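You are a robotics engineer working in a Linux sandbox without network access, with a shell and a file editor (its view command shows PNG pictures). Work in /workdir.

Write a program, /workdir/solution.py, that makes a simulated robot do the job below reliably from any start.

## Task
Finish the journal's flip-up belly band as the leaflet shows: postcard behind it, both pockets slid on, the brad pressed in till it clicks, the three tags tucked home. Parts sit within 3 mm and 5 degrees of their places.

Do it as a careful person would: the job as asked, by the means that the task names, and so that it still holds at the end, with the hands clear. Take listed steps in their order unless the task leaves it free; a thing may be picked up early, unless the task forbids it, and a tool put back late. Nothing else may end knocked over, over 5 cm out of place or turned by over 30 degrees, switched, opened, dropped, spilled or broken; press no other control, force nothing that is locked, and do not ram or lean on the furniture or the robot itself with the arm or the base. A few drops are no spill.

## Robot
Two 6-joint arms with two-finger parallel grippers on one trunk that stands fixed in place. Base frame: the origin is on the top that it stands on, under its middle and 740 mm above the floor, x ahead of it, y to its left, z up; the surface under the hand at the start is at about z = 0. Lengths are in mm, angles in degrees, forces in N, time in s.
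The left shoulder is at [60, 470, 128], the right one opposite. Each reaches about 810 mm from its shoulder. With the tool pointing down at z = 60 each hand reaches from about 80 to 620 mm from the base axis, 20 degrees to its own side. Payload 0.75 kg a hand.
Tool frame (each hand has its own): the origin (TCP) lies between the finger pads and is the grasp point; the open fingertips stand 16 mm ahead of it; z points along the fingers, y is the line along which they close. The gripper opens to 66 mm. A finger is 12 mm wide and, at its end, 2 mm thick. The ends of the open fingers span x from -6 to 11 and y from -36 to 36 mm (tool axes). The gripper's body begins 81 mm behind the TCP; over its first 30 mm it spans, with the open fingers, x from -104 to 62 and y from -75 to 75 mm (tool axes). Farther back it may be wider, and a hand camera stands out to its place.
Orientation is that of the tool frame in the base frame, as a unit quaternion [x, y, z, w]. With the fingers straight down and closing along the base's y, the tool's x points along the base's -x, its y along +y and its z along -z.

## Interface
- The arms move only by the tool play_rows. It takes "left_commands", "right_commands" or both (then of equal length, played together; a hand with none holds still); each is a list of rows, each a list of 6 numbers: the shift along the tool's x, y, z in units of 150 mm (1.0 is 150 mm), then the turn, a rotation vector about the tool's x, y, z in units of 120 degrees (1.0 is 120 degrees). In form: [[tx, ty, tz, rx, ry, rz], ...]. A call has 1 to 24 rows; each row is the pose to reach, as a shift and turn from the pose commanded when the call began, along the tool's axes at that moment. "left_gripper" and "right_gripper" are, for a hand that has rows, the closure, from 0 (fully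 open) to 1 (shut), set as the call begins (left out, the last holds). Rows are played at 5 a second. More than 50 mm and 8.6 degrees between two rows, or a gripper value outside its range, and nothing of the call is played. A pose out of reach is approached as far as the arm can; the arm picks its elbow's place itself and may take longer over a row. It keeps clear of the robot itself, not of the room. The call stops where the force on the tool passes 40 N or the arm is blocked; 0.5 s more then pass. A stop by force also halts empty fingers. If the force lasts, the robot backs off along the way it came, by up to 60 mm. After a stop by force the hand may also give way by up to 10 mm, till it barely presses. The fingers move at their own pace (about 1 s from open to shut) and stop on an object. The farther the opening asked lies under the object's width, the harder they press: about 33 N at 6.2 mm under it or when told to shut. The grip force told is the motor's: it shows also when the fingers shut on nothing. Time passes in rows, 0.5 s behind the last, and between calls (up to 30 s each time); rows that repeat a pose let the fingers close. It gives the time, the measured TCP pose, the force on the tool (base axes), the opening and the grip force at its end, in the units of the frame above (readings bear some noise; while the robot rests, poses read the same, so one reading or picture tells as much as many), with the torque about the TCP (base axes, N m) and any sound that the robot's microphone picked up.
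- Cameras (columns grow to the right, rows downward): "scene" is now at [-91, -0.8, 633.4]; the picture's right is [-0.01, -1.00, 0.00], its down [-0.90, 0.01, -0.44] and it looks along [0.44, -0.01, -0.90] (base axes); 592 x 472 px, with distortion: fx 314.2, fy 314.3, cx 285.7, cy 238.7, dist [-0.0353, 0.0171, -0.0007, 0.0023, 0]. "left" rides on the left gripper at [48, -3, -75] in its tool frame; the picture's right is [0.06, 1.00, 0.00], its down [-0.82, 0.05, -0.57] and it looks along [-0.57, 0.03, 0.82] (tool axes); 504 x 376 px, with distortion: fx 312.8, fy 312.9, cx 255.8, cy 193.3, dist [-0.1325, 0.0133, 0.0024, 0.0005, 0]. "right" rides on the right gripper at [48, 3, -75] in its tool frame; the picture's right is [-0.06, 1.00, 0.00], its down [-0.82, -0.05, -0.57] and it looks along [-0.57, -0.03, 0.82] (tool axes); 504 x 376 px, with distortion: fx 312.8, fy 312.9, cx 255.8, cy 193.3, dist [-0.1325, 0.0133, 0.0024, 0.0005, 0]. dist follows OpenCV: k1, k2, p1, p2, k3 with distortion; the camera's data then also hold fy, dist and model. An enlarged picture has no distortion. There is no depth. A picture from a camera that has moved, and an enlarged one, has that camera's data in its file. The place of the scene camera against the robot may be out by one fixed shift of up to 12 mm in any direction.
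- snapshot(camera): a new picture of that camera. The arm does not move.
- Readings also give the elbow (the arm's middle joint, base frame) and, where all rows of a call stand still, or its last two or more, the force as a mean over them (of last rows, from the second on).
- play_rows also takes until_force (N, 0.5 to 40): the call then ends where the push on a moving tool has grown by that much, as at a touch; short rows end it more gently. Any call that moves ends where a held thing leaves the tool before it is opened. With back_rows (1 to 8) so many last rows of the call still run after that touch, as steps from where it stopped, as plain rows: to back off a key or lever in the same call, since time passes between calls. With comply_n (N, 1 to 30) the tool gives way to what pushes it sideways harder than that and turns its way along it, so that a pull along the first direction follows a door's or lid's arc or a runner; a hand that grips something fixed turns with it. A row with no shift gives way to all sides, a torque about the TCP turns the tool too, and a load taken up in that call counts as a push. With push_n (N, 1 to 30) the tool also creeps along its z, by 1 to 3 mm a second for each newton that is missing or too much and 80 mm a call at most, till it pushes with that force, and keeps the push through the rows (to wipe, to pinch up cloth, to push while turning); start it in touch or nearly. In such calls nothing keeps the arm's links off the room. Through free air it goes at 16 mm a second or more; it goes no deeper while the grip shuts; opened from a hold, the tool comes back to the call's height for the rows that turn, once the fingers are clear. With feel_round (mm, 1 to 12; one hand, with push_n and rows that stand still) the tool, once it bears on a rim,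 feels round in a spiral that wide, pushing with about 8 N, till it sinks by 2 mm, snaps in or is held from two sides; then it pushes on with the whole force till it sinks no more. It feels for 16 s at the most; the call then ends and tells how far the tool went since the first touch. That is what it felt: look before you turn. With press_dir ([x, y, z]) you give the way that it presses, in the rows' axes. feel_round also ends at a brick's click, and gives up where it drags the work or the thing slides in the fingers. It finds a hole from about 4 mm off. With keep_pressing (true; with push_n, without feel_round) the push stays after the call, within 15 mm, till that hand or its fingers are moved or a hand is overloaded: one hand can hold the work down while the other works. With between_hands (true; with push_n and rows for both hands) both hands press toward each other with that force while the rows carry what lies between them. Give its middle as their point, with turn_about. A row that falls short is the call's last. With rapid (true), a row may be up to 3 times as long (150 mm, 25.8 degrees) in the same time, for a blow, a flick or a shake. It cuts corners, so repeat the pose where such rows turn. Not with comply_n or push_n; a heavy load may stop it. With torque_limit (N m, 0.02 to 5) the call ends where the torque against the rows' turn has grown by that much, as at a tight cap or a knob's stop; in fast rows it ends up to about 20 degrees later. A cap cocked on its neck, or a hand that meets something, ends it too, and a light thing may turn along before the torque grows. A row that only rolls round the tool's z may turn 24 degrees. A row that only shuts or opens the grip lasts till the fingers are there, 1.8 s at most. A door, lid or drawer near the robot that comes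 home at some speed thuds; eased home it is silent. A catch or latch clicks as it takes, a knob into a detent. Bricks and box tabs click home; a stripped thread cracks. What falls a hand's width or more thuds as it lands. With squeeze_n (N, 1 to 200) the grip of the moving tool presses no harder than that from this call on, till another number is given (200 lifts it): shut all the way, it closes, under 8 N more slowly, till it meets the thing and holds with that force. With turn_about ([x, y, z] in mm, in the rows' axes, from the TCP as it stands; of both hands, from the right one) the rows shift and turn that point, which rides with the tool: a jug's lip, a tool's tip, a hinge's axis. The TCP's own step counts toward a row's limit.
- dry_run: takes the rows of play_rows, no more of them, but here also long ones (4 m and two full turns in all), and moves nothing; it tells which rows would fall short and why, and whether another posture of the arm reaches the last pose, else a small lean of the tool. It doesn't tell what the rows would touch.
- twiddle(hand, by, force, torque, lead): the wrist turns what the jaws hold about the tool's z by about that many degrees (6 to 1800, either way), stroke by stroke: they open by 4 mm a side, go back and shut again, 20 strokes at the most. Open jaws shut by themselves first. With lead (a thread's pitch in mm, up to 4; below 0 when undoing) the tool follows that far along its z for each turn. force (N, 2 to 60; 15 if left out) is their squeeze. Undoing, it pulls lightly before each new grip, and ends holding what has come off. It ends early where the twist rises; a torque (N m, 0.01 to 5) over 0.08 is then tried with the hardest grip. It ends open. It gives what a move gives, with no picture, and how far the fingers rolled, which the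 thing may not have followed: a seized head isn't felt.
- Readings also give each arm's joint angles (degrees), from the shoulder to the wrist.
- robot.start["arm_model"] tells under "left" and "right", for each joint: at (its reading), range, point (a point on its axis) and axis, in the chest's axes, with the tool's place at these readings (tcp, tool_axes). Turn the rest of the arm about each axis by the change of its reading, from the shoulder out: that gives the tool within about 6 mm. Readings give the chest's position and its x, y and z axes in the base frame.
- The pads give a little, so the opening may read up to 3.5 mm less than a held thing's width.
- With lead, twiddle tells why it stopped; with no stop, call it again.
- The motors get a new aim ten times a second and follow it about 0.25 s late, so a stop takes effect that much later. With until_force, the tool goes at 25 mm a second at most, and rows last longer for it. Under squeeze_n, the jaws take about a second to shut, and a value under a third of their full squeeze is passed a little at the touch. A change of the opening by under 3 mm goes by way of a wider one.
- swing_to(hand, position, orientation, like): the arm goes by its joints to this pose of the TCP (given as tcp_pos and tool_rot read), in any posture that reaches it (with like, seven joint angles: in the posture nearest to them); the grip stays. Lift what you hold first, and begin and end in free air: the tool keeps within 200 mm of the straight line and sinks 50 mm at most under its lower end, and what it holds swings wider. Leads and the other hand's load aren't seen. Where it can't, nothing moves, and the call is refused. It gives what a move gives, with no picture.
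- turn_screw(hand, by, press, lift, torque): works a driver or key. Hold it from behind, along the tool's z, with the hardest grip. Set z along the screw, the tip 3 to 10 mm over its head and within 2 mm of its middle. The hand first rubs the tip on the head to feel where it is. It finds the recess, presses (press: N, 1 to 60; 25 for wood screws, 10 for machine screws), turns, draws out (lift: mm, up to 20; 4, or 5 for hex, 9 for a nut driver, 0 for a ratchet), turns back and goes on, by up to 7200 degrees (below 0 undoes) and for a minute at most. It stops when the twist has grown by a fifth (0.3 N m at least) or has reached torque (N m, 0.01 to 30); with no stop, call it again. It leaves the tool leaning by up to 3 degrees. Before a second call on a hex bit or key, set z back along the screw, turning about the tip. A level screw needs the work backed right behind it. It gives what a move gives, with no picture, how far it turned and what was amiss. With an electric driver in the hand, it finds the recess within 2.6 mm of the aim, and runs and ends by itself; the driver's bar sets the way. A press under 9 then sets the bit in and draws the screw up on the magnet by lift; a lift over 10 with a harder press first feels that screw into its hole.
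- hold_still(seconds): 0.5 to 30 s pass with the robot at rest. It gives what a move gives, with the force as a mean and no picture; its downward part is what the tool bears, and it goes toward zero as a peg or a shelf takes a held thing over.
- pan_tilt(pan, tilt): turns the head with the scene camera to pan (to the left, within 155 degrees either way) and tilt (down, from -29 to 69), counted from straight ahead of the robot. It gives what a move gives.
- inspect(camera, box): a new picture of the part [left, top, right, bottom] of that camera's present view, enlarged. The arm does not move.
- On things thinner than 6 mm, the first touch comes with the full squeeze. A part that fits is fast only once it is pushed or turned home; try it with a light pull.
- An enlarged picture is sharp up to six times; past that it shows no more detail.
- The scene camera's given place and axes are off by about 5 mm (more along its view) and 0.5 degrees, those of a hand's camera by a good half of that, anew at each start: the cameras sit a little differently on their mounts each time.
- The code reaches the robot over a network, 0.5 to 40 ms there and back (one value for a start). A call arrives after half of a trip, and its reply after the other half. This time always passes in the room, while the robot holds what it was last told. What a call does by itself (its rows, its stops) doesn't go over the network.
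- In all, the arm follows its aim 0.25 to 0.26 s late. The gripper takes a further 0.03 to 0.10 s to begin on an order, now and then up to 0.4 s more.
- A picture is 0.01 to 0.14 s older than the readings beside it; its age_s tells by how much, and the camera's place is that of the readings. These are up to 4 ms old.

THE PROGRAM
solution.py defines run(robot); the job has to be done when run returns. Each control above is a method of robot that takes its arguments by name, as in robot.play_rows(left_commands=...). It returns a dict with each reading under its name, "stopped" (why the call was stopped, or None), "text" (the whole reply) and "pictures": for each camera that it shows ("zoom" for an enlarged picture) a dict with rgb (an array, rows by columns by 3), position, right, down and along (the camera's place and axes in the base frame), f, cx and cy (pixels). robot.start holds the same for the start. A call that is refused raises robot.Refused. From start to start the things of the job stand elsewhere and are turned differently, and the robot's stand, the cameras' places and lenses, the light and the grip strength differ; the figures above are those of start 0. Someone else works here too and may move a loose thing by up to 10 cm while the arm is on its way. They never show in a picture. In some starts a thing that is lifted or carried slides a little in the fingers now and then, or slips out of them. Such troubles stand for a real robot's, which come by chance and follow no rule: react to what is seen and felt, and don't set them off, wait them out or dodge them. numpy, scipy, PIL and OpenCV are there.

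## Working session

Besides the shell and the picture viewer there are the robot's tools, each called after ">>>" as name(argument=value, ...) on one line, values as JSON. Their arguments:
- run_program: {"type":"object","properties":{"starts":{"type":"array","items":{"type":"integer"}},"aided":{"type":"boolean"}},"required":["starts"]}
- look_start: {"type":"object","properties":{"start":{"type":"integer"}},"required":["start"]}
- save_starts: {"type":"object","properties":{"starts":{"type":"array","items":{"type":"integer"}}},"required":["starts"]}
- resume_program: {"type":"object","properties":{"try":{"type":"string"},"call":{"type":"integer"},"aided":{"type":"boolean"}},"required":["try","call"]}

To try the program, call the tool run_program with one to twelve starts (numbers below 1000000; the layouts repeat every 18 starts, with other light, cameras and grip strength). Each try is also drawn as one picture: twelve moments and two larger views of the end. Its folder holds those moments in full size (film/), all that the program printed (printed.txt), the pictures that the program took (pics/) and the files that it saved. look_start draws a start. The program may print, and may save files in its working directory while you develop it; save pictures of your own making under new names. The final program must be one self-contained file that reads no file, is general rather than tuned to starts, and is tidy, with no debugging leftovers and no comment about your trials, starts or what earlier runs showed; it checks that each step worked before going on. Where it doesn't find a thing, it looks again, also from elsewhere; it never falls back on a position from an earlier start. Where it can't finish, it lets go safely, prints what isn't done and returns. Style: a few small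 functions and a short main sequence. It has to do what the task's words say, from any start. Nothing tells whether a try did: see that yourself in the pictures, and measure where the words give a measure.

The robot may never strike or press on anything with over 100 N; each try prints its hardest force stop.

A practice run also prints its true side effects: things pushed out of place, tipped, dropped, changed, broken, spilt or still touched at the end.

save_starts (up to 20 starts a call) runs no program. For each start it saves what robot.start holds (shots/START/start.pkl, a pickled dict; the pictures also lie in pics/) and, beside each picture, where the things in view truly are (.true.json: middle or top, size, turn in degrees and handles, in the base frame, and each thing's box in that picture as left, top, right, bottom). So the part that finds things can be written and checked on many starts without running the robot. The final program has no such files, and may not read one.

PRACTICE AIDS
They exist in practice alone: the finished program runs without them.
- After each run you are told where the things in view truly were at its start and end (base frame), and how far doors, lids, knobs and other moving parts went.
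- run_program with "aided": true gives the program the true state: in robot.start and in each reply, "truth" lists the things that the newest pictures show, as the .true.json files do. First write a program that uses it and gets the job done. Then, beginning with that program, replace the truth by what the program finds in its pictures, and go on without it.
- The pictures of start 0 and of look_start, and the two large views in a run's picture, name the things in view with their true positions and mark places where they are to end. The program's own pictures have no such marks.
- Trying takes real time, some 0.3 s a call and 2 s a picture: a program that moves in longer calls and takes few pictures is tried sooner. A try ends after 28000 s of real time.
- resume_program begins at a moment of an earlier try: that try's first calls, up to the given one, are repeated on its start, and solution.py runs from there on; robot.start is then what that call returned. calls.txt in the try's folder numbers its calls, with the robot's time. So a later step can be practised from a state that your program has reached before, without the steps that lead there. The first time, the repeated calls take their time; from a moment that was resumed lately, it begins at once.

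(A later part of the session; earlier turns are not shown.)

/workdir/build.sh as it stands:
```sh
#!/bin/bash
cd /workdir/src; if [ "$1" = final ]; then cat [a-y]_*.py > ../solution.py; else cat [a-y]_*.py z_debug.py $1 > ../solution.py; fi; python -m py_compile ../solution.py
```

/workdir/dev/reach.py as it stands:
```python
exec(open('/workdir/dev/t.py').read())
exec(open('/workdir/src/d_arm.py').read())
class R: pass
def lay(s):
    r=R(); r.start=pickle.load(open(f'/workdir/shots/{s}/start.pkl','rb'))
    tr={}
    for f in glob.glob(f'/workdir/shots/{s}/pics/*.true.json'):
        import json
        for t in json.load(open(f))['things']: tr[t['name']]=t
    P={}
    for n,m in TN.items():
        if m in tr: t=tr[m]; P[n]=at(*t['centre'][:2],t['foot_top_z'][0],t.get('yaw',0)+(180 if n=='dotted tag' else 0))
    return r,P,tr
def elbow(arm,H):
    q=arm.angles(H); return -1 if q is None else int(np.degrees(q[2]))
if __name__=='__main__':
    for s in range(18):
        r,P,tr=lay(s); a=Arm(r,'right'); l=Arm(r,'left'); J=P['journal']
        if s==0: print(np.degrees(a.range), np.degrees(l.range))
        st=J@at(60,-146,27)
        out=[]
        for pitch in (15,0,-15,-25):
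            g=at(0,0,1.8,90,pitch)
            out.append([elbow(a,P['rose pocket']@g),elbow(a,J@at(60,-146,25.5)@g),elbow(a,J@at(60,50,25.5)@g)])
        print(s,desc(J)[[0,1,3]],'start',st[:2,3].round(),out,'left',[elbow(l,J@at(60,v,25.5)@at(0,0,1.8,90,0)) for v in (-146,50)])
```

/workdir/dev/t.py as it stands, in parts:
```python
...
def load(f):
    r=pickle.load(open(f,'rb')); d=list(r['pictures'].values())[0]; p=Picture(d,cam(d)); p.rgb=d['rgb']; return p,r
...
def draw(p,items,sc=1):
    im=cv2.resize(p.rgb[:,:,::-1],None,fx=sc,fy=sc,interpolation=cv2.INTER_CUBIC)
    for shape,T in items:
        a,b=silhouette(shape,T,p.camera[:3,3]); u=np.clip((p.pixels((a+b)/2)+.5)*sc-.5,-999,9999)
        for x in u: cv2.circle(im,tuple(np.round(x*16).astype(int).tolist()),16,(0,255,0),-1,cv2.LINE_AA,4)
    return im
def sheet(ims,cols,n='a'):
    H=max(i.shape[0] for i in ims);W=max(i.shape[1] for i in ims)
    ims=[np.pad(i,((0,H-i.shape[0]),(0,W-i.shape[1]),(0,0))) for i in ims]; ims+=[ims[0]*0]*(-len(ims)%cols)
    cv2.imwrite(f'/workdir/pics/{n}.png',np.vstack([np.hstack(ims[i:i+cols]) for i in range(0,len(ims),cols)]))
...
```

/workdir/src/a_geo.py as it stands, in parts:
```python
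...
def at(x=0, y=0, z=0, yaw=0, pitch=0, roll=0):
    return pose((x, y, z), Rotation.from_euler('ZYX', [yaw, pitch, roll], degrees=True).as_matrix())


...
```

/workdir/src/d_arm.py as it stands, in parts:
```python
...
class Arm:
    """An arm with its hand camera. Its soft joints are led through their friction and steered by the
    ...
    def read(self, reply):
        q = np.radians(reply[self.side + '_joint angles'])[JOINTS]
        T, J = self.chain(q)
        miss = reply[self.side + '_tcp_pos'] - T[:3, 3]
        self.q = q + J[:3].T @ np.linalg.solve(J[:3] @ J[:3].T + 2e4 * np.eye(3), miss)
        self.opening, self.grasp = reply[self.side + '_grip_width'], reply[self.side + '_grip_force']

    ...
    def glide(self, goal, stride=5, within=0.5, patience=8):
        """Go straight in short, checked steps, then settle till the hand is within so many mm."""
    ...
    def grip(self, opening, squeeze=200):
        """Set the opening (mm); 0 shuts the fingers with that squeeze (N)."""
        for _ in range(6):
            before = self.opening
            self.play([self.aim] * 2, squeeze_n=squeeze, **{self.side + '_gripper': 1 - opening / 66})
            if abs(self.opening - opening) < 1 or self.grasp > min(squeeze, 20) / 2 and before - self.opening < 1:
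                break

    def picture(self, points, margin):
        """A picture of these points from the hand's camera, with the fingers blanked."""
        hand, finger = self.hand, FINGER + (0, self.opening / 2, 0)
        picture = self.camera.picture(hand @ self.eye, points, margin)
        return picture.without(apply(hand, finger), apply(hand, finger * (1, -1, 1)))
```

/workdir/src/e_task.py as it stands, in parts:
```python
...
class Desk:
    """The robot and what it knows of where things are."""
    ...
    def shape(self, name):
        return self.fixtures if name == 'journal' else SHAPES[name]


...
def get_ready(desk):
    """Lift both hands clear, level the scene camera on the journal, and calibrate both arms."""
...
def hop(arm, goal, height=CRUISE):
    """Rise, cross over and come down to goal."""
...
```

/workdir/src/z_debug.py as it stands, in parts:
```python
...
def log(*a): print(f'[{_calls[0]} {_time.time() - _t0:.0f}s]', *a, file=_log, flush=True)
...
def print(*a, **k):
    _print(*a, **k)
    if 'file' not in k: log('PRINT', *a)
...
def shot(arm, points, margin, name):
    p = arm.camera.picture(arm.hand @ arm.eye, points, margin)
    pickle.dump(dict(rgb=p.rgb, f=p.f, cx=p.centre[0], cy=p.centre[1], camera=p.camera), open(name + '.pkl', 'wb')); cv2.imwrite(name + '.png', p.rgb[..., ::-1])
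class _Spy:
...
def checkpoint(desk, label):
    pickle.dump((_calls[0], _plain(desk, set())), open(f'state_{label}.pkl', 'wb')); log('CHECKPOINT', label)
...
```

>>> run_program(starts=[0], aided=true)

```text
start 0: the program ran to its end; ended at 237 s after 214 calls; force stops 0; side effects: none; picture: runs/027_start0/film.png
truly, at the start (base frame, mm): open journal middle [281.0, 88.0, 14.0], turned -102.0 degrees; fern postcard middle [219.0, -160.0, 20.0], turned -95.0 degrees; rose pocket middle [383.0, -143.0, 20.0], turned -95.0 degrees; blue pocket middle [303.0, -136.0, 20.0], turned -95.0 degrees; kraft button tag middle [388.0, -249.0, 20.0], turned -95.0 degrees; striped button tag middle [330.0, -244.0, 20.0], turned -95.0 degrees; dotted button tag middle [273.0, -239.0, 20.0], turned -95.0 degrees; brass brad middle [200.0, -258.0, 20.0], turned -95.0 degrees; belly band middle [382.0, 5.0, 132.0], turned to 97.0 degrees (shut 0.0, open 150.0); belly band leaflet middle [571.0, 194.0, 133.0], turned -93.0 degrees; ephemera board middle [298.0, -196.0, 10.0], turned -95.0 degrees
truly, at the end (base frame, mm): open journal middle [282.0, 90.0, 14.0], turned -102.0 degrees; fern postcard middle [273.0, 30.0, 27.0], turned -103.0 degrees; rose pocket middle [318.0, 21.0, 29.0], turned -102.0 degrees; blue pocket middle [230.0, 39.0, 29.0], turned -102.0 degrees; kraft button tag middle [388.0, -249.0, 20.0], turned -95.0 degrees; striped button tag middle [330.0, -244.0, 20.0], turned -95.0 degrees; dotted button tag middle [273.0, -239.0, 20.0], turned -95.0 degrees; brass brad middle [200.0, -258.0, 20.0], turned -95.0 degrees; pink toddler t-shirt middle [338.0, 555.0, 23.0]; ephemera board middle [298.0, -196.0, 10.0],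 turned -95.0 degrees
truly, parts that move: belly band turns from 0 (shut) to 150 (open) degrees: 97 at the start, -0 to 97 on the way, -0 at the end
postcard [59.57  4.1  21.29 -0.53 -0.    0.13]
rose pocket [59.91 50.17 24.86  0.05  0.17 -0.12]
blue pocket [ 59.81 -39.44  24.53   0.13  -0.43   0.02]
```

```bash
cd /workdir; tail -n +19 runs/027_start0/log.txt | grep -v 'true \(rose\|blue\|fern\)' | sed 's/  */ /g; s/\[ /[/g' | cut -c1-140; cat > /workdir/lg.sh <<'EOF'
#!/bin/bash
# lg.sh RUN [from-call] : compact log
awk -v n=${2:-0} '{c=substr($1,2)+0} c>=n' $(ls -d /workdir/runs/$1* | head -1)/log.txt | sed 's/  */ /g; s/\[ /[/g; s/ pic[0-9]*//; s/ [0-9]*s\]/]/' | cut -c1-150
EOF
cat > /workdir/st.sh <<'EOF'
#!/bin/bash
# st.sh RUN from to : steps
awk -v a=$2 -v b=$3 '$1>=a && $1<=b' $(ls -d /workdir/runs/$1* | head -1)/steps.txt | sed 's/  */ /g; s/\[ /[/g; s/glide\/step/./; s/dq.*//' | cut -c1-150
EOF
chmod +x lg.sh st.sh
```

```text
[35 71s] fit17 pic14 survey postcard sup 0.92 at [215.1 -163.3 13.6 -94.5 0.1 -0.1] d [1.5 -0.9 -1.4 0.1 0.1 1.5]
[39 78s] fit18 pic15 observe postcard sup 0.95 at [213.4 -163.1 13.1 -94.8 0.8 0.3] d [-1.7 0.2 -0.5 0.6 -0.5 -0.3]
[41 80s] fit19 pic16 observe postcard sup 0.95 at [213.1 -163.3 13.3 -94.8 0.7 0.4] d [-0.3 -0.2 0.2 -0.1 -0.1 -0. ]
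[60 107s] fit20 pic17 check postcard sup 0.95 at [212. -163.2 32. -94.2 -0.6 0.5] d [-0.3 0.4 1. -1.1 -0. 0.1]
[64 116s] fit21 pic18 check postcard sup 0.96 at [264.2 25.5 47. -101.1 -0.2 -1.2] d [0.2 0. -0.1 0.1 0.9 0. ]
[65 117s] fit22 pic19 observe journal sup 0.97 at [274.9 84.6 -0.3 -102.1 0. 0.3] d [-0.5 -0.1 -0.3 -0. -0.3 -0.2]
[72 126s] fit23 pic20 check postcard sup 0.94 at [266.9 24. 26.1 -101.8 -0.2 0.6] d [-0. -0.1 0.1 -0.2 -0.3 0.1]
[73 127s] fit24 pic21 observe journal sup 0.90 at [275.3 84.7 -0.7 -102.2 0.1 0.4] d [0.4 0.1 -0.4 0.1 -0.1 -0.1]
[79 136s] fit25 pic22 observe journal sup 0.99 at [276.1 84.2 -0.1 -101.9 -0.1 0.1] d [0.8 -0.5 0.6 -0.1 0.3 0.3]
[80 136s] fit26 pic23 observe postcard sup 0.97 at [267.8 25.1 21.3 -102.4 -0.1 0.3] d [0.9 0.2 -1.2 -0.2 0.1 -0.1]
[80 136s] PRINT postcard [59.57 4.1 21.29 -0.53 -0. 0.13]
[80 136s] CHECKPOINT lay_postcard
[92 165s] CHECKPOINT fold_band
[94 169s] fit27 pic25 survey rose pocket sup 0.86 at [377.8 -145.8 15.5 -94.7 -0. 0.4] d [1. -0.3 0.5 -0.1 -0.4 -2.7]
[98 177s] true belly band [267.0, 30.0, 28.0] -0.0
[98 177s] fit28 pic26 observe rose pocket sup 0.87 at [376.8 -147.3 14.2 -94.4 0.1 -0.3] d [-1. -1.5 -1.3 0.2 0.7 0.3]
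[100 179s] fit29 pic27 observe rose pocket sup 0.88 at [376.4 -147.2 13.7 -94.3 -0. -0.4] d [-0.3 0.1 -0.5 -0.2 0.2 0.1]
[110 193s] fit30 pic28 check rose pocket sup 0.93 at [375.3 -148.8 32.3 -94.3 -0.3 -0.4] d [0.4 -0. 0.5 0. -0.3 0.1]
[114 205s] fit31 pic29 check rose pocket sup 0.89 at [115.9 55.2 34.7 -101.8 -0.7 0.4] d [0.1 -0. -0. -0.4 0.1 -0.1]
[115 206s] fit32 pic30 observe journal sup 0.99 at [276.3 85.8 -0.5 -101.8 -0.8 -0.2] d [0.2 1.6 -0.4 -0.6 0.5 0.1]
[119 212s] CHECKPOINT take_rose
[120 213s] fit33 pic31 check rose pocket sup 0.93 at [119.7 57. 27.1 -101.7 -0.9 0.1] d [-0.1 0. 0.1 0.1 -0. 0. ]
[121 214s] fit34 pic32 observe journal sup 0.91 at [275.9 85.8 0.7 -101.8 0.2 -0. ] d [-0.5 0. 1.2 0.9 -0.4 -0. ]
[125 221s] thread 1.2 [0.5 4.24 1.38 -0.02 -0.17 -0. ]
[130 228s] true belly band [267.0, 30.0, 28.0] 0.3
[130 228s] fit35 pic33 check rose pocket sup 0.85 at [144.6 52.2 27.2 -101.8 0.2 -0.5] d [0. -0. -0. -0. 0.1 0. ]
[131 229s] fit36 pic34 observe journal sup 1.00 at [275.5 85.6 -0.4 -101.8 -0.6 -0.1] d [-0.4 -0.2 -1.1 -0.8 0.2 -0. ]
[131 229s] journal moved [0.27 -0.37 -1.09 -0.02 -0.83 -0.04]
[133 234s] true belly band [267.0, 30.0, 31.0] 1.9
[133 234s] fit37 pic35 check rose pocket sup 0.85 at [175.2 45.7 31.7 -101.7 0.1 -1.8] d [-0.1 0.1 -0.1 0.4 -0. 0. ]
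[134 235s] fit38 pic36 observe journal sup 0.92 at [274.4 85.3 -0.3 -101.9 0. -0. ] d [-1. -0.3 0. 0.7 -0.1 -0. ]
[134 235s] slide [-0.82 0.99 0.6 0.16 0.06 0.25]
[136 240s] true open journal [281.0, 89.0, 14.0] -102.0 0 [0.0, 28.0]
[136 240s] true belly band [268.0, 30.0, 30.0] 1.6
[136 240s] fit39 pic37 check rose pocket sup 0.75 at [213.1 37.2 29.7 -102.1 0.3 -1.6] d [0.2 -0. -0. -0.1 -0.5 0. ]
[137 241s] fit40 pic38 observe journal sup 0.89 at [275.4 85.1 -0.3 -101.9 0. -0.1] d [1. -0.2 0. -0. 0. -0.1]
[137 241s] slide [-0.24 -1.07 -0.13 -0.19 0.25 0.47]
[139 245s] true belly band [268.0, 30.0, 30.0] 1.5
[139 245s] fit41 pic39 check rose pocket sup 0.64 at [252.6 27.6 28.2 -102.2 -0.3 -2.3] d [-0.1 -0. 0.2 -0.3 0.3 -0.1]
[140 246s] fit42 pic40 observe journal sup 0.84 at [275. 84.9 -0.5 -101.9 -0.1 -0.1] d [-0.4 -0.3 -0.2 -0.1 0. 0. ]
[140 246s] slide [0.68 -0.06 0.01 -0.25 -0.27 -0.16]
[142 251s] true belly band [268.0, 30.0, 31.0] 2.0
[142 251s] fit43 pic41 check rose pocket sup 0.66 at [286.9 21.3 28.3 -102.1 -0.6 -2.8] d [-0.2 0. 0.2 -0.4 0.6 -0.1]
[143 252s] fit44 pic42 observe journal sup 0.85 at [274.8 84.7 -0.5 -101.9 -0.1 -0.2] d [-0.2 -0.1 0.1 -0. 0.1 0.1]
[143 252s] slide [-0.37 -0.16 1.32 -0.29 -0.5 -0.67]
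[145 257s] true belly band [268.0, 31.0, 30.0] 1.2
[145 257s] fit45 pic43 check rose pocket sup 0.69 at [310. 16.6 25.7 -101.9 0.3 -0.9] d [0.1 -0. -0.3 0.4 -0.3 0.1]
[146 257s] fit46 pic44 observe journal sup 0.89 at [275.4 85.2 -0.9 -101.8 -0.1 -0.1] d [0.6 0.4 -0.5 -0. -0. 0.1]
[152 267s] true belly band [268.0, 31.0, 28.0] -0.0
[152 267s] fit47 pic45 observe journal sup 0.91 at [275.7 85.3 -0.6 -101.8 -0. -0.1] d [0.3 0.1 0.3 0.1 -0.1 0. ]
[153 267s] fit48 pic46 observe rose pocket sup 0.76 at [312.6 16.4 24.3 -101.7 0.1 -0.2] d [0.6 -0.1 -0.2 0.1 -0.3 0. ]
[153 267s] PRINT rose pocket [59.91 50.17 24.86 0.05 0.17 -0.12]
[154 272s] CHECKPOINT slide_rose
[156 276s] fit49 pic48 survey blue pocket sup 0.87 at [298. -139.6 15.5 -94.7 -0.3 0.3] d [-0.2 -0.1 0.5 -0.3 -0.2 -2.7]
[160 283s] fit50 pic49 observe blue pocket sup 0.77 at [297.2 -140.6 14. -94.5 -0.2 -0.4] d [-0.8 -1. -1.5 0.2 0.6 0.2]
[162 285s] fit51 pic50 observe blue pocket sup 0.79 at [297.1 -140.8 14. -94.4 -0.1 -0.4] d [-0.1 -0.2 -0.1 0.1 0. 0.1]
[174 301s] fit52 pic51 check blue pocket sup 0.93 at [295.2 -141.5 31.8 -94.6 -0.3 -0.6] d [-0.5 0.3 0.4 0.2 0.2 0. ]
[178 312s] fit53 pic52 check blue pocket sup 0.88 at [116.6 56.7 33.8 -101.5 -0.5 0.4] d [0.1 -0.1 0.1 -0.4 -0.1 -0.1]
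[179 313s] fit54 pic53 observe journal sup 0.98 at [275.4 87.1 -0.3 -101.8 -0.7 -0.1] d [-0.3 1.8 0.3 -0.7 0.2 0. ]
[187 323s] CHECKPOINT take_blue
[188 324s] fit55 pic54 check blue pocket sup 0.86 at [117.3 59.1 26.2 -101.8 -0.6 -0.3] d [-0. 0. -0. 0.1 0. 0. ]
[189 325s] fit56 pic55 observe journal sup 0.84 at [276.6 86.3 0.6 -101.8 0.1 -0. ] d [1.2 -0.8 0.8 0.8 -0.3 -0.1]
[192 330s] thread 1.2 [-0.25 4.27 1.07 0.24 -0.03 0.15]
[197 337s] fit57 pic56 check blue pocket sup 0.88 at [145.2 52.7 26.1 -101.7 0.1 -0.5] d [0. -0. 0. 0. -0. 0.]
[198 338s] fit58 pic57 observe journal sup 0.98 at [276.4 86.4 -0.2 -101.9 -0.5 -0.1] d [-0.1 0.1 -0.8 -0.6 0.2 -0. ]
[198 338s] journal moved [-0.1 -0.14 -0.75 -0.01 -0.63 -0.07]
[200 342s] true open journal [282.0, 90.0, 14.0] -102.0 0 [0.0, 28.0]
[200 342s] true belly band [268.0, 31.0, 31.0] 2.0
[200 343s] fit59 pic58 check blue pocket sup 0.85 at [176.2 46. 32.1 -101.9 -0.2 -2. ] d [0. 0. -0.1 0.1 -0.1 0. ]
[201 343s] fit60 pic59 observe journal sup 0.94 at [275.5 86.4 -0.1 -101.9 0. -0. ] d [-0.9 0. 0.1 0.5 -0.2 -0. ]
[201 343s] slide [0.01 1.09 0.87 0. -0.21 0.01]
[203 349s] true belly band [269.0, 31.0, 31.0] 2.0
[203 349s] fit61 pic60 check blue pocket sup 0.75 at [214.4 39. 31. -101.9 0.4 -2.2] d [-0. 0. 0.1 0.2 -0.1 0. ]
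[204 350s] fit62 pic61 observe journal sup 0.89 at [276.2 86.3 -0.1 -101.9 0.1 -0.1] d [0.7 -0.1 -0. 0. 0.1 -0. ]
[204 350s] slide [-0.91 -0.79 1.03 0.04 0.33 -0.09]
[206 353s] true belly band [268.0, 31.0, 31.0] 1.7
[206 353s] fit63 pic62 check blue pocket sup 0.74 at [224.2 36.4 29.5 -101.8 0.3 -1.3] d [0. 0. 0. 0. -0. -0.]
[207 354s] fit64 pic63 observe journal sup 0.88 at [275.9 86.4 -0.2 -101.9 -0. -0.1] d [-0.3 0. -0.1 -0.1 -0. 0.1]
[212 362s] true belly band [268.0, 31.0, 28.0] -0.0
[212 362s] fit65 pic64 observe journal sup 0.92 at [275.9 86.4 0.5 -101.9 0.5 -0.1] d [0. 0. 0.7 0.5 -0.1 -0. ]
[213 363s] fit66 pic65 observe blue pocket sup 0.73 at [225. 35.8 24.6 -101.8 0. -0.1] d [0.6 -0.3 -0.3 -0.1 -0.3 0. ]
[213 363s] PRINT blue pocket [59.81 -39.44 24.53 0.13 -0.43 0.02]
[214 368s] CHECKPOINT slide_blue
[214 368s] end
```

View /workdir/runs/027_start0/film/11_237s.png

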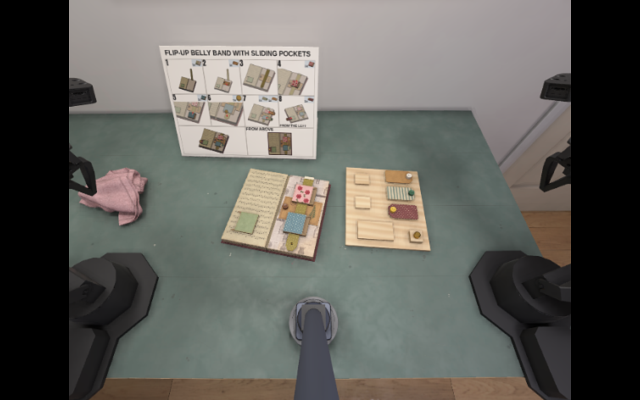

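```bash
cd /workdir; cat > /tmp/f.py <<'EOF'
__name__='x'
exec(open('/workdir/dev/reach.py').read())
for s in range(18):
    r,P,tr=lay(s); a=Arm(r,'right'); l=Arm(r,'left'); J=P['journal']
    g=lambda p,x=28:at(x,0,5,180,p)
    stage=P['postcard']@at(-14,yaw=180)
    print(s,'L board',[elbow(l,P['dotted tag']@g(p)) for p in(-30,-40,-50)],'L stage',[elbow(l,stage@g(p)) for p in(0,-15,-30)],'R',[elbow(a,T@g(0)) for T in(P['dotted tag'],stage)],
      'L ins',[elbow(l,J@at(u,-60,22,180)@g(-20)) for u in(-145,-85.8)],'R kraft',[elbow(a,J@at(73.6,50,30)@g(p)) for p in(0,-15,-25)],[elbow(a,P['kraft tag']@g(-20))],'pc',[elbow(a,J@at(60,5,22)@at(-42,0,4,180,p)) for p in(-15,-25)])
ims=[]
for s in (0,3,7,9,16):
    p,r=load(f'surv/brad{s}.pkl'); ims.append(draw(p,[],360/p.rgb.shape[1]))
sheet(ims,5)
EOF
python /tmp/f.py; ls runs/010_start1 runs/003_start0 | tr '\n' ' '
```

```text
0 L board [-1, 33, 51] L stage [-1, 50, 73] R [120, 108] L ins [138, 133] R kraft [68, 87, 97] [119] pc [64, 77]
1 L board [-1, 42, 58] L stage [-1, 50, 74] R [128, 116] L ins [146, 137] R kraft [76, 92, 101] [126] pc [75, 87]
2 L board [-1, 41, 57] L stage [-1, 50, 74] R [128, 116] L ins [144, 138] R kraft [83, 100, 109] [126] pc [76, 88]
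3 L board [-1, 46, 60] L stage [-1, 56, 78] R [117, 106] L ins [147, 137] R kraft [62, 79, 88] [113] pc [64, 76]
4 L board [-1, 35, 54] L stage [-1, 42, 69] R [128, 119] L ins [148, 140] R kraft [70, 87, 97] [122] pc [68, 81]
5 L board [-1, 37, 55] L stage [-1, 46, 71] R [128, 117] L ins [148, 141] R kraft [79, 95, 105] [124] pc [74, 86]
6 L board [-1, 42, 57] L stage [-1, 50, 74] R [128, 116] L ins [143, 136] R kraft [78, 94, 104] [126] pc [74, 86]
7 L board [-1, 42, 58] L stage [-1, 50, 74] R [128, 116] L ins [148, 139] R kraft [80, 96, 105] [126] pc [76, 88]
8 L board [-1, 35, 54] L stage [-1, 45, 71] R [127, 117] L ins [148, 138] R kraft [39, 56, 64] [123] pc [54, 64]
9 L board [-1, 42, 58] L stage [-1, 50, 74] R [128, 116] L ins [144, 135] R kraft [82, 98, 107] [126] pc [79, 91]
10 L board [-1, 42, 58] L stage [-1, 50, 74] R [128, 116] L ins [148, 140] R kraft [80, 96, 106] [126] pc [75, 87]
11 L board [-1, 37, 54] L stage [-1, 49, 73] R [127, 115] L ins [147, 137] R kraft [77, 92, 100] [125] pc [78, 89]
12 L board [-1, 41, 56] L stage [-1, 56, 76] R [116, 104] L ins [141, 134] R kraft [67, 84, 94] [114] pc [66, 79]
13 L board [-1, 48, 61] L stage [-1, 58, 79] R [126, 112] L ins [154, 144] R kraft [65, 82, 91] [129] pc [66, 78]
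14 L board [-1, 47, 61] L stage [-1, 55, 77] R [124, 112] L ins [148, 142] R kraft [76, 93, 103] [122] pc [69, 82]
15 L board [-1, -1, 44] L stage [-1, 44, 68] R [118, 107] L ins [149, 139] R kraft [51, 69, 78] [114] pc [57, 69]
16 L board [-1, 37, 55] L stage [-1, 43, 70] R [127, 118] L ins [142, 137] R kraft [82, 99, 108] [122] pc [76, 88]
17 L board [-1, 34, 52] L stage [-1, 49, 72] R [119, 109] L ins [146, 137] R kraft [63, 80, 89] [115] pc [66, 77]
runs/003_start0: brad.pkl brad.png bradz.pkl bradz.png calls.txt card.pkl card.png cardz.pkl cardz.png film film.png l0.pkl l0.png l0z.pkl l0z.png l1.pkl l1.png pics pock_a.pkl pock_a.png pock_az.pkl pock_az.png pock_b.pkl pock_b.png pock_bz.pkl pock_bz.png pock_top.pkl pock_top.png pock_topz.pkl pock_topz.png printed.txt solution.py tag.pkl tag.png tagz.pkl tagz.png  runs/010_start1: calls.txt ct.pkl ct.png ctz0.pkl ctz0.png film film.png ga.pkl ga.png gaz0.pkl gaz0.png gt.pkl gt.png gtz0.pkl gtz0.png ha.pkl ha.png haz0.pkl haz0.png ht.pkl ht.png htz0.pkl htz0.png ks.pkl ks.png ksz0.pkl ksz0.png kt.pkl kt.png ktz0.pkl ktz0.png pa.pkl pa.png paz0.pkl paz0.png pb.pkl pb.png pbz0.pkl pbz0.png pics printed.txt pt.pkl pt.png ptz0.pkl ptz0.png s.pkl s.png s0.pkl s0.png s1.pkl s1.png s2.pkl s2.png s3.pkl s3.png solution.py ta.pkl ta.png taz0.pkl taz0.png tt.pkl tt.png ttz0.pkl ttz0.png 
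```

View /workdir/pics/a.png

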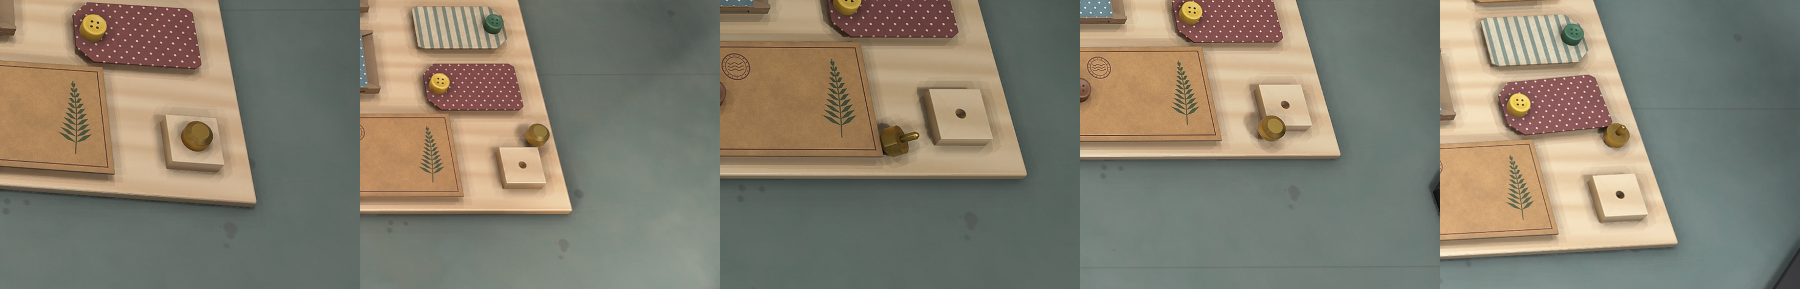

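```bash
cd /workdir; cat > src/x1.py <<'EOF'

def run(robot):
    robot = _Spy(robot); desk = Desk(robot); arm = desk.right
    tr = {t['name']: t for t in robot.start['truth']}
    get_ready(desk); checkpoint(desk, 'get_ready')
    J = desk.where['journal']
    r = robot.snapshot(camera='scene'); tr.update({t['name']: t for t in r['truth']})
    p = np.array(tr['brass brad']['centre']) + (J[:3, 3] - tr['open journal']['centre']) * [1, 1, 0]
    for k, (m, rr) in enumerate([((270, -200, 15), 150), ((270, -20, 15), 310), (p, 38)]):
        q = desk.scene.picture(desk.outlook, m, rr)
        pickle.dump(dict(rgb=q.rgb, f=q.f, cx=q.centre[0], cy=q.centre[1], camera=q.camera), open(f's{k}.pkl', 'wb'))
    arm.grip(66)
    for k, (yaw, pitch) in enumerate([(0, -15), (90, -15), (45, 15)]):
        g = at(*p[:2], 55, yaw, pitch)
        hop(arm, g, 55); arm.glide(g, within=2, patience=1)
        shot(arm, p, 25, f'b{k}')
    pickle.dump((p, tr, J), open('p.pkl', 'wb'))
EOF
./build.sh x1.py
```

```text
(no output)
```

>>> run_program(starts=[1,3,7,9,16], aided=true)

```text
start 1: the program ran to its end; ended at 72 s after 49 calls; force stops 0; side effects: none; picture: runs/028_start1/film.png
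truly, at the start (base frame, mm): open journal middle [245.0, 65.0, 14.0], turned -91.0 degrees; fern postcard middle [168.0, -175.0, 20.0], turned -90.0 degrees; rose pocket middle [330.0, -145.0, 20.0], turned -90.0 degrees; blue pocket middle [250.0, -145.0, 20.0], turned -90.0 degrees; kraft button tag middle [344.0, -250.0, 20.0], turned -90.0 degrees; striped button tag middle [286.0, -250.0, 20.0], turned -90.0 degrees; dotted button tag middle [228.0, -250.0, 20.0], turned -90.0 degrees; brass brad middle [157.0, -275.0, 20.0], turned -90.0 degrees; belly band middle [361.0, 4.0, 132.0], turned to 97.0 degrees (shut 0.0, open 150.0); belly band leaflet middle [507.0, 172.0, 133.0], turned -91.0 degrees; ephemera board middle [250.0, -205.0, 10.0], turned -90.0 degrees
truly, at the end (base frame, mm): open journal middle [245.0, 131.0, 14.0], turned -91.0 degrees; fern postcard middle [168.0, -175.0, 20.0], turned -90.0 degrees; rose pocket middle [330.0, -145.0, 20.0], turned -90.0 degrees; blue pocket middle [250.0, -145.0, 20.0], turned -90.0 degrees; kraft button tag middle [344.0, -250.0, 20.0], turned -90.0 degrees; striped button tag middle [286.0, -250.0, 20.0], turned -90.0 degrees; dotted button tag middle [228.0, -250.0, 20.0], turned -90.0 degrees; brass brad middle [157.0, -275.0, 20.0], turned -90.0 degrees; ephemera board middle [250.0, -205.0, 10.0], turned -90.0 degrees; pink toddler t-shirt middle [288.0, 556.0, 23.0]; belly band middle [361.0, 70.0, 132.0], turned to 97.3 degrees (shut 0.0, open 150.0); belly band leaflet middle [507.0, 172.0, 133.0], turned -91.0 degrees
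truly, parts that move: belly band turns from 0 (shut) to 150 (open) degrees: 97 at the start, 97 to 97.3 on the way, 97.3 at the end

start 3: the program ran to its end; ended at 69 s after 48 calls; force stops 0; side effects: none; picture: runs/028_start3/film.png
truly, at the start (base frame, mm): open journal middle [274.0, 80.0, 14.0], turned -85.0 degrees; fern postcard middle [219.0, -150.0, 20.0], turned -90.0 degrees; rose pocket middle [381.0, -120.0, 20.0], turned -90.0 degrees; blue pocket middle [301.0, -120.0, 20.0], turned -90.0 degrees; kraft button tag middle [395.0, -225.0, 20.0], turned -90.0 degrees; striped button tag middle [337.0, -225.0, 20.0], turned -90.0 degrees; dotted button tag middle [279.0, -225.0, 20.0], turned -90.0 degrees; brass brad middle [232.0, -266.0, 19.0], turned -118.0 degrees; belly band middle [395.0, 30.0, 132.0], turned to 97.0 degrees (shut 0.0, open 150.0); belly band leaflet middle [554.0, 190.0, 133.0], turned -90.0 degrees; ephemera board middle [301.0, -180.0, 10.0], turned -90.0 degrees
truly, at the end (base frame, mm): open journal middle [274.0, 80.0, 14.0], turned -85.0 degrees; fern postcard middle [219.0, -150.0, 20.0], turned -90.0 degrees; rose pocket middle [381.0, -120.0, 20.0], turned -90.0 degrees; blue pocket middle [301.0, -120.0, 20.0], turned -90.0 degrees; kraft button tag middle [395.0, -225.0, 20.0], turned -90.0 degrees; striped button tag middle [337.0, -225.0, 20.0], turned -90.0 degrees; dotted button tag middle [279.0, -225.0, 20.0], turned -90.0 degrees; brass brad middle [232.0, -266.0, 19.0], turned -118.0 degrees; ephemera board middle [301.0, -180.0, 10.0], turned -90.0 degrees; pink toddler t-shirt middle [338.0, 556.0, 23.0]; belly band middle [395.0, 30.0, 132.0], turned to 97.0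 degrees (shut 0.0, open 150.0); folded toddler t-shirt middle [69.0, 760.0, 36.0], turned -89.0 degrees
truly, parts that move: belly band turns from 0 (shut) to 150 (open) degrees: 97 at the start, 97 to 97 on the way, 97 at the end

start 7: the program ran to its end; ended at 73 s after 52 calls; force stops 0; side effects: none; picture: runs/028_start7/film.png
truly, at the start (base frame, mm): open journal middle [223.0, 71.0, 14.0], turned -95.0 degrees; fern postcard middle [168.0, -175.0, 20.0], turned -90.0 degrees; rose pocket middle [330.0, -145.0, 20.0], turned -90.0 degrees; blue pocket middle [250.0, -145.0, 20.0], turned -90.0 degrees; kraft button tag middle [344.0, -250.0, 20.0], turned -90.0 degrees; striped button tag middle [286.0, -250.0, 20.0], turned -90.0 degrees; dotted button tag middle [228.0, -250.0, 20.0], turned -90.0 degrees; brass brad middle [142.0, -238.0, 19.0], turned 175.0 degrees; belly band middle [335.0, 1.0, 132.0], turned to 97.0 degrees (shut 0.0, open 150.0); ephemera board middle [250.0, -205.0, 10.0], turned -90.0 degrees; belly band leaflet middle [504.0, 215.0, 133.0], turned -90.0 degrees
truly, at the end (base frame, mm): open journal middle [223.0, 71.0, 14.0], turned -95.0 degrees; fern postcard middle [168.0, -175.0, 20.0], turned -90.0 degrees; rose pocket middle [330.0, -145.0, 20.0], turned -90.0 degrees; blue pocket middle [250.0, -145.0, 20.0], turned -90.0 degrees; kraft button tag middle [344.0, -250.0, 20.0], turned -90.0 degrees; striped button tag middle [286.0, -250.0, 20.0], turned -90.0 degrees; dotted button tag middle [228.0, -250.0, 20.0], turned -90.0 degrees; brass brad middle [142.0, -238.0, 19.0], turned 175.0 degrees; ephemera board middle [250.0, -205.0, 10.0], turned -90.0 degrees; pink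 toddler t-shirt middle [288.0, 556.0, 23.0]; belly band middle [335.0, 1.0, 132.0], turned to 97.0 degrees (shut 0.0, open 150.0); belly band leaflet middle [504.0, 215.0, 133.0], turned -90.0 degrees
truly, parts that move: belly band turns from 0 (shut) to 150 (open) degrees: 97 at the start, 97 to 97 on the way, 97 at the end

start 9: the program ran to its end; ended at 72 s after 50 calls; force stops 0; side effects: none; picture: runs/028_start9/film.png
truly, at the start (base frame, mm): open journal middle [237.0, 58.0, 14.0], turned -97.0 degrees; fern postcard middle [168.0, -175.0, 20.0], turned -90.0 degrees; rose pocket middle [330.0, -145.0, 20.0], turned -90.0 degrees; blue pocket middle [250.0, -145.0, 20.0], turned -90.0 degrees; kraft button tag middle [344.0, -250.0, 20.0], turned -90.0 degrees; striped button tag middle [286.0, -250.0, 20.0], turned -90.0 degrees; dotted button tag middle [228.0, -250.0, 20.0], turned -90.0 degrees; brass brad middle [139.0, -260.0, 20.0], turned 69.0 degrees; belly band middle [345.0, -15.0, 132.0], turned to 97.0 degrees (shut 0.0, open 150.0); belly band leaflet middle [519.0, 190.0, 133.0], turned -86.0 degrees; ephemera board middle [250.0, -205.0, 10.0], turned -90.0 degrees
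truly, at the end (base frame, mm): open journal middle [237.0, 58.0, 14.0], turned -97.0 degrees; fern postcard middle [168.0, -175.0, 20.0], turned -90.0 degrees; rose pocket middle [330.0, -145.0, 20.0], turned -90.0 degrees; blue pocket middle [250.0, -145.0, 20.0], turned -90.0 degrees; kraft button tag middle [344.0, -250.0, 20.0], turned -90.0 degrees; striped button tag middle [286.0, -250.0, 20.0], turned -90.0 degrees; dotted button tag middle [228.0, -250.0, 20.0], turned -90.0 degrees; brass brad middle [139.0, -260.0, 20.0], turned 69.0 degrees; ephemera board middle [250.0, -205.0, 10.0], turned -90.0 degrees; pink toddler t-shirt middle [288.0, 556.0, 23.0]; belly band middle [345.0, -15.0, 132.0], turned to 97.0 degrees (shut 0.0, open 150.0); belly band leaflet middle [519.0, 190.0, 133.0], turned -86.0 degrees
truly, parts that move: belly band turns from 0 (shut) to 150 (open) degrees: 97 at the start, 97 to 97 on the way, 97 at the end

start 16: the program ran to its end; ended at 74 s after 54 calls; force stops 0; side effects: none; picture: runs/028_start16/film.png
truly, at the start (base frame, mm): open journal middle [225.0, 76.0, 14.0], turned -106.0 degrees; fern postcard middle [178.0, -186.0, 20.0], turned -87.0 degrees; rose pocket middle [338.0, -147.0, 20.0], turned -87.0 degrees; blue pocket middle [258.0, -151.0, 20.0], turned -87.0 degrees; kraft button tag middle [358.0, -251.0, 20.0], turned -87.0 degrees; striped button tag middle [300.0, -254.0, 20.0], turned -87.0 degrees; dotted button tag middle [244.0, -256.0, 20.0], turned -84.0 degrees; brass brad middle [220.0, -297.0, 19.0], turned -138.0 degrees; belly band middle [322.0, -13.0, 132.0], turned to 97.0 degrees (shut 0.0, open 150.0); belly band leaflet middle [514.0,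 260.0, 133.0], turned -87.0 degrees; ephemera board middle [262.0, -211.0, 10.0], turned -87.0 degrees
truly, at the end (base frame, mm): open journal middle [261.0, 138.0, 14.0], turned -106.0 degrees; fern postcard middle [178.0, -186.0, 20.0], turned -87.0 degrees; rose pocket middle [338.0, -147.0, 20.0], turned -87.0 degrees; blue pocket middle [258.0, -151.0, 20.0], turned -87.0 degrees; kraft button tag middle [358.0, -251.0, 20.0], turned -87.0 degrees; striped button tag middle [300.0, -254.0, 20.0], turned -87.0 degrees; dotted button tag middle [244.0, -256.0, 20.0], turned -84.0 degrees; brass brad middle [220.0, -297.0, 19.0], turned -138.0 degrees; ephemera board middle [262.0, -211.0, 10.0], turned -87.0 degrees; pink toddler t-shirt middle [288.0, 555.0, 23.0]; belly band leaflet middle [514.0, 260.0, 133.0], turned -87.0 degrees
truly, parts that move: belly band turns from 0 (shut) to 150 (open) degrees: 97 at the start, 97 to 150 on the way, 150 at the end
```

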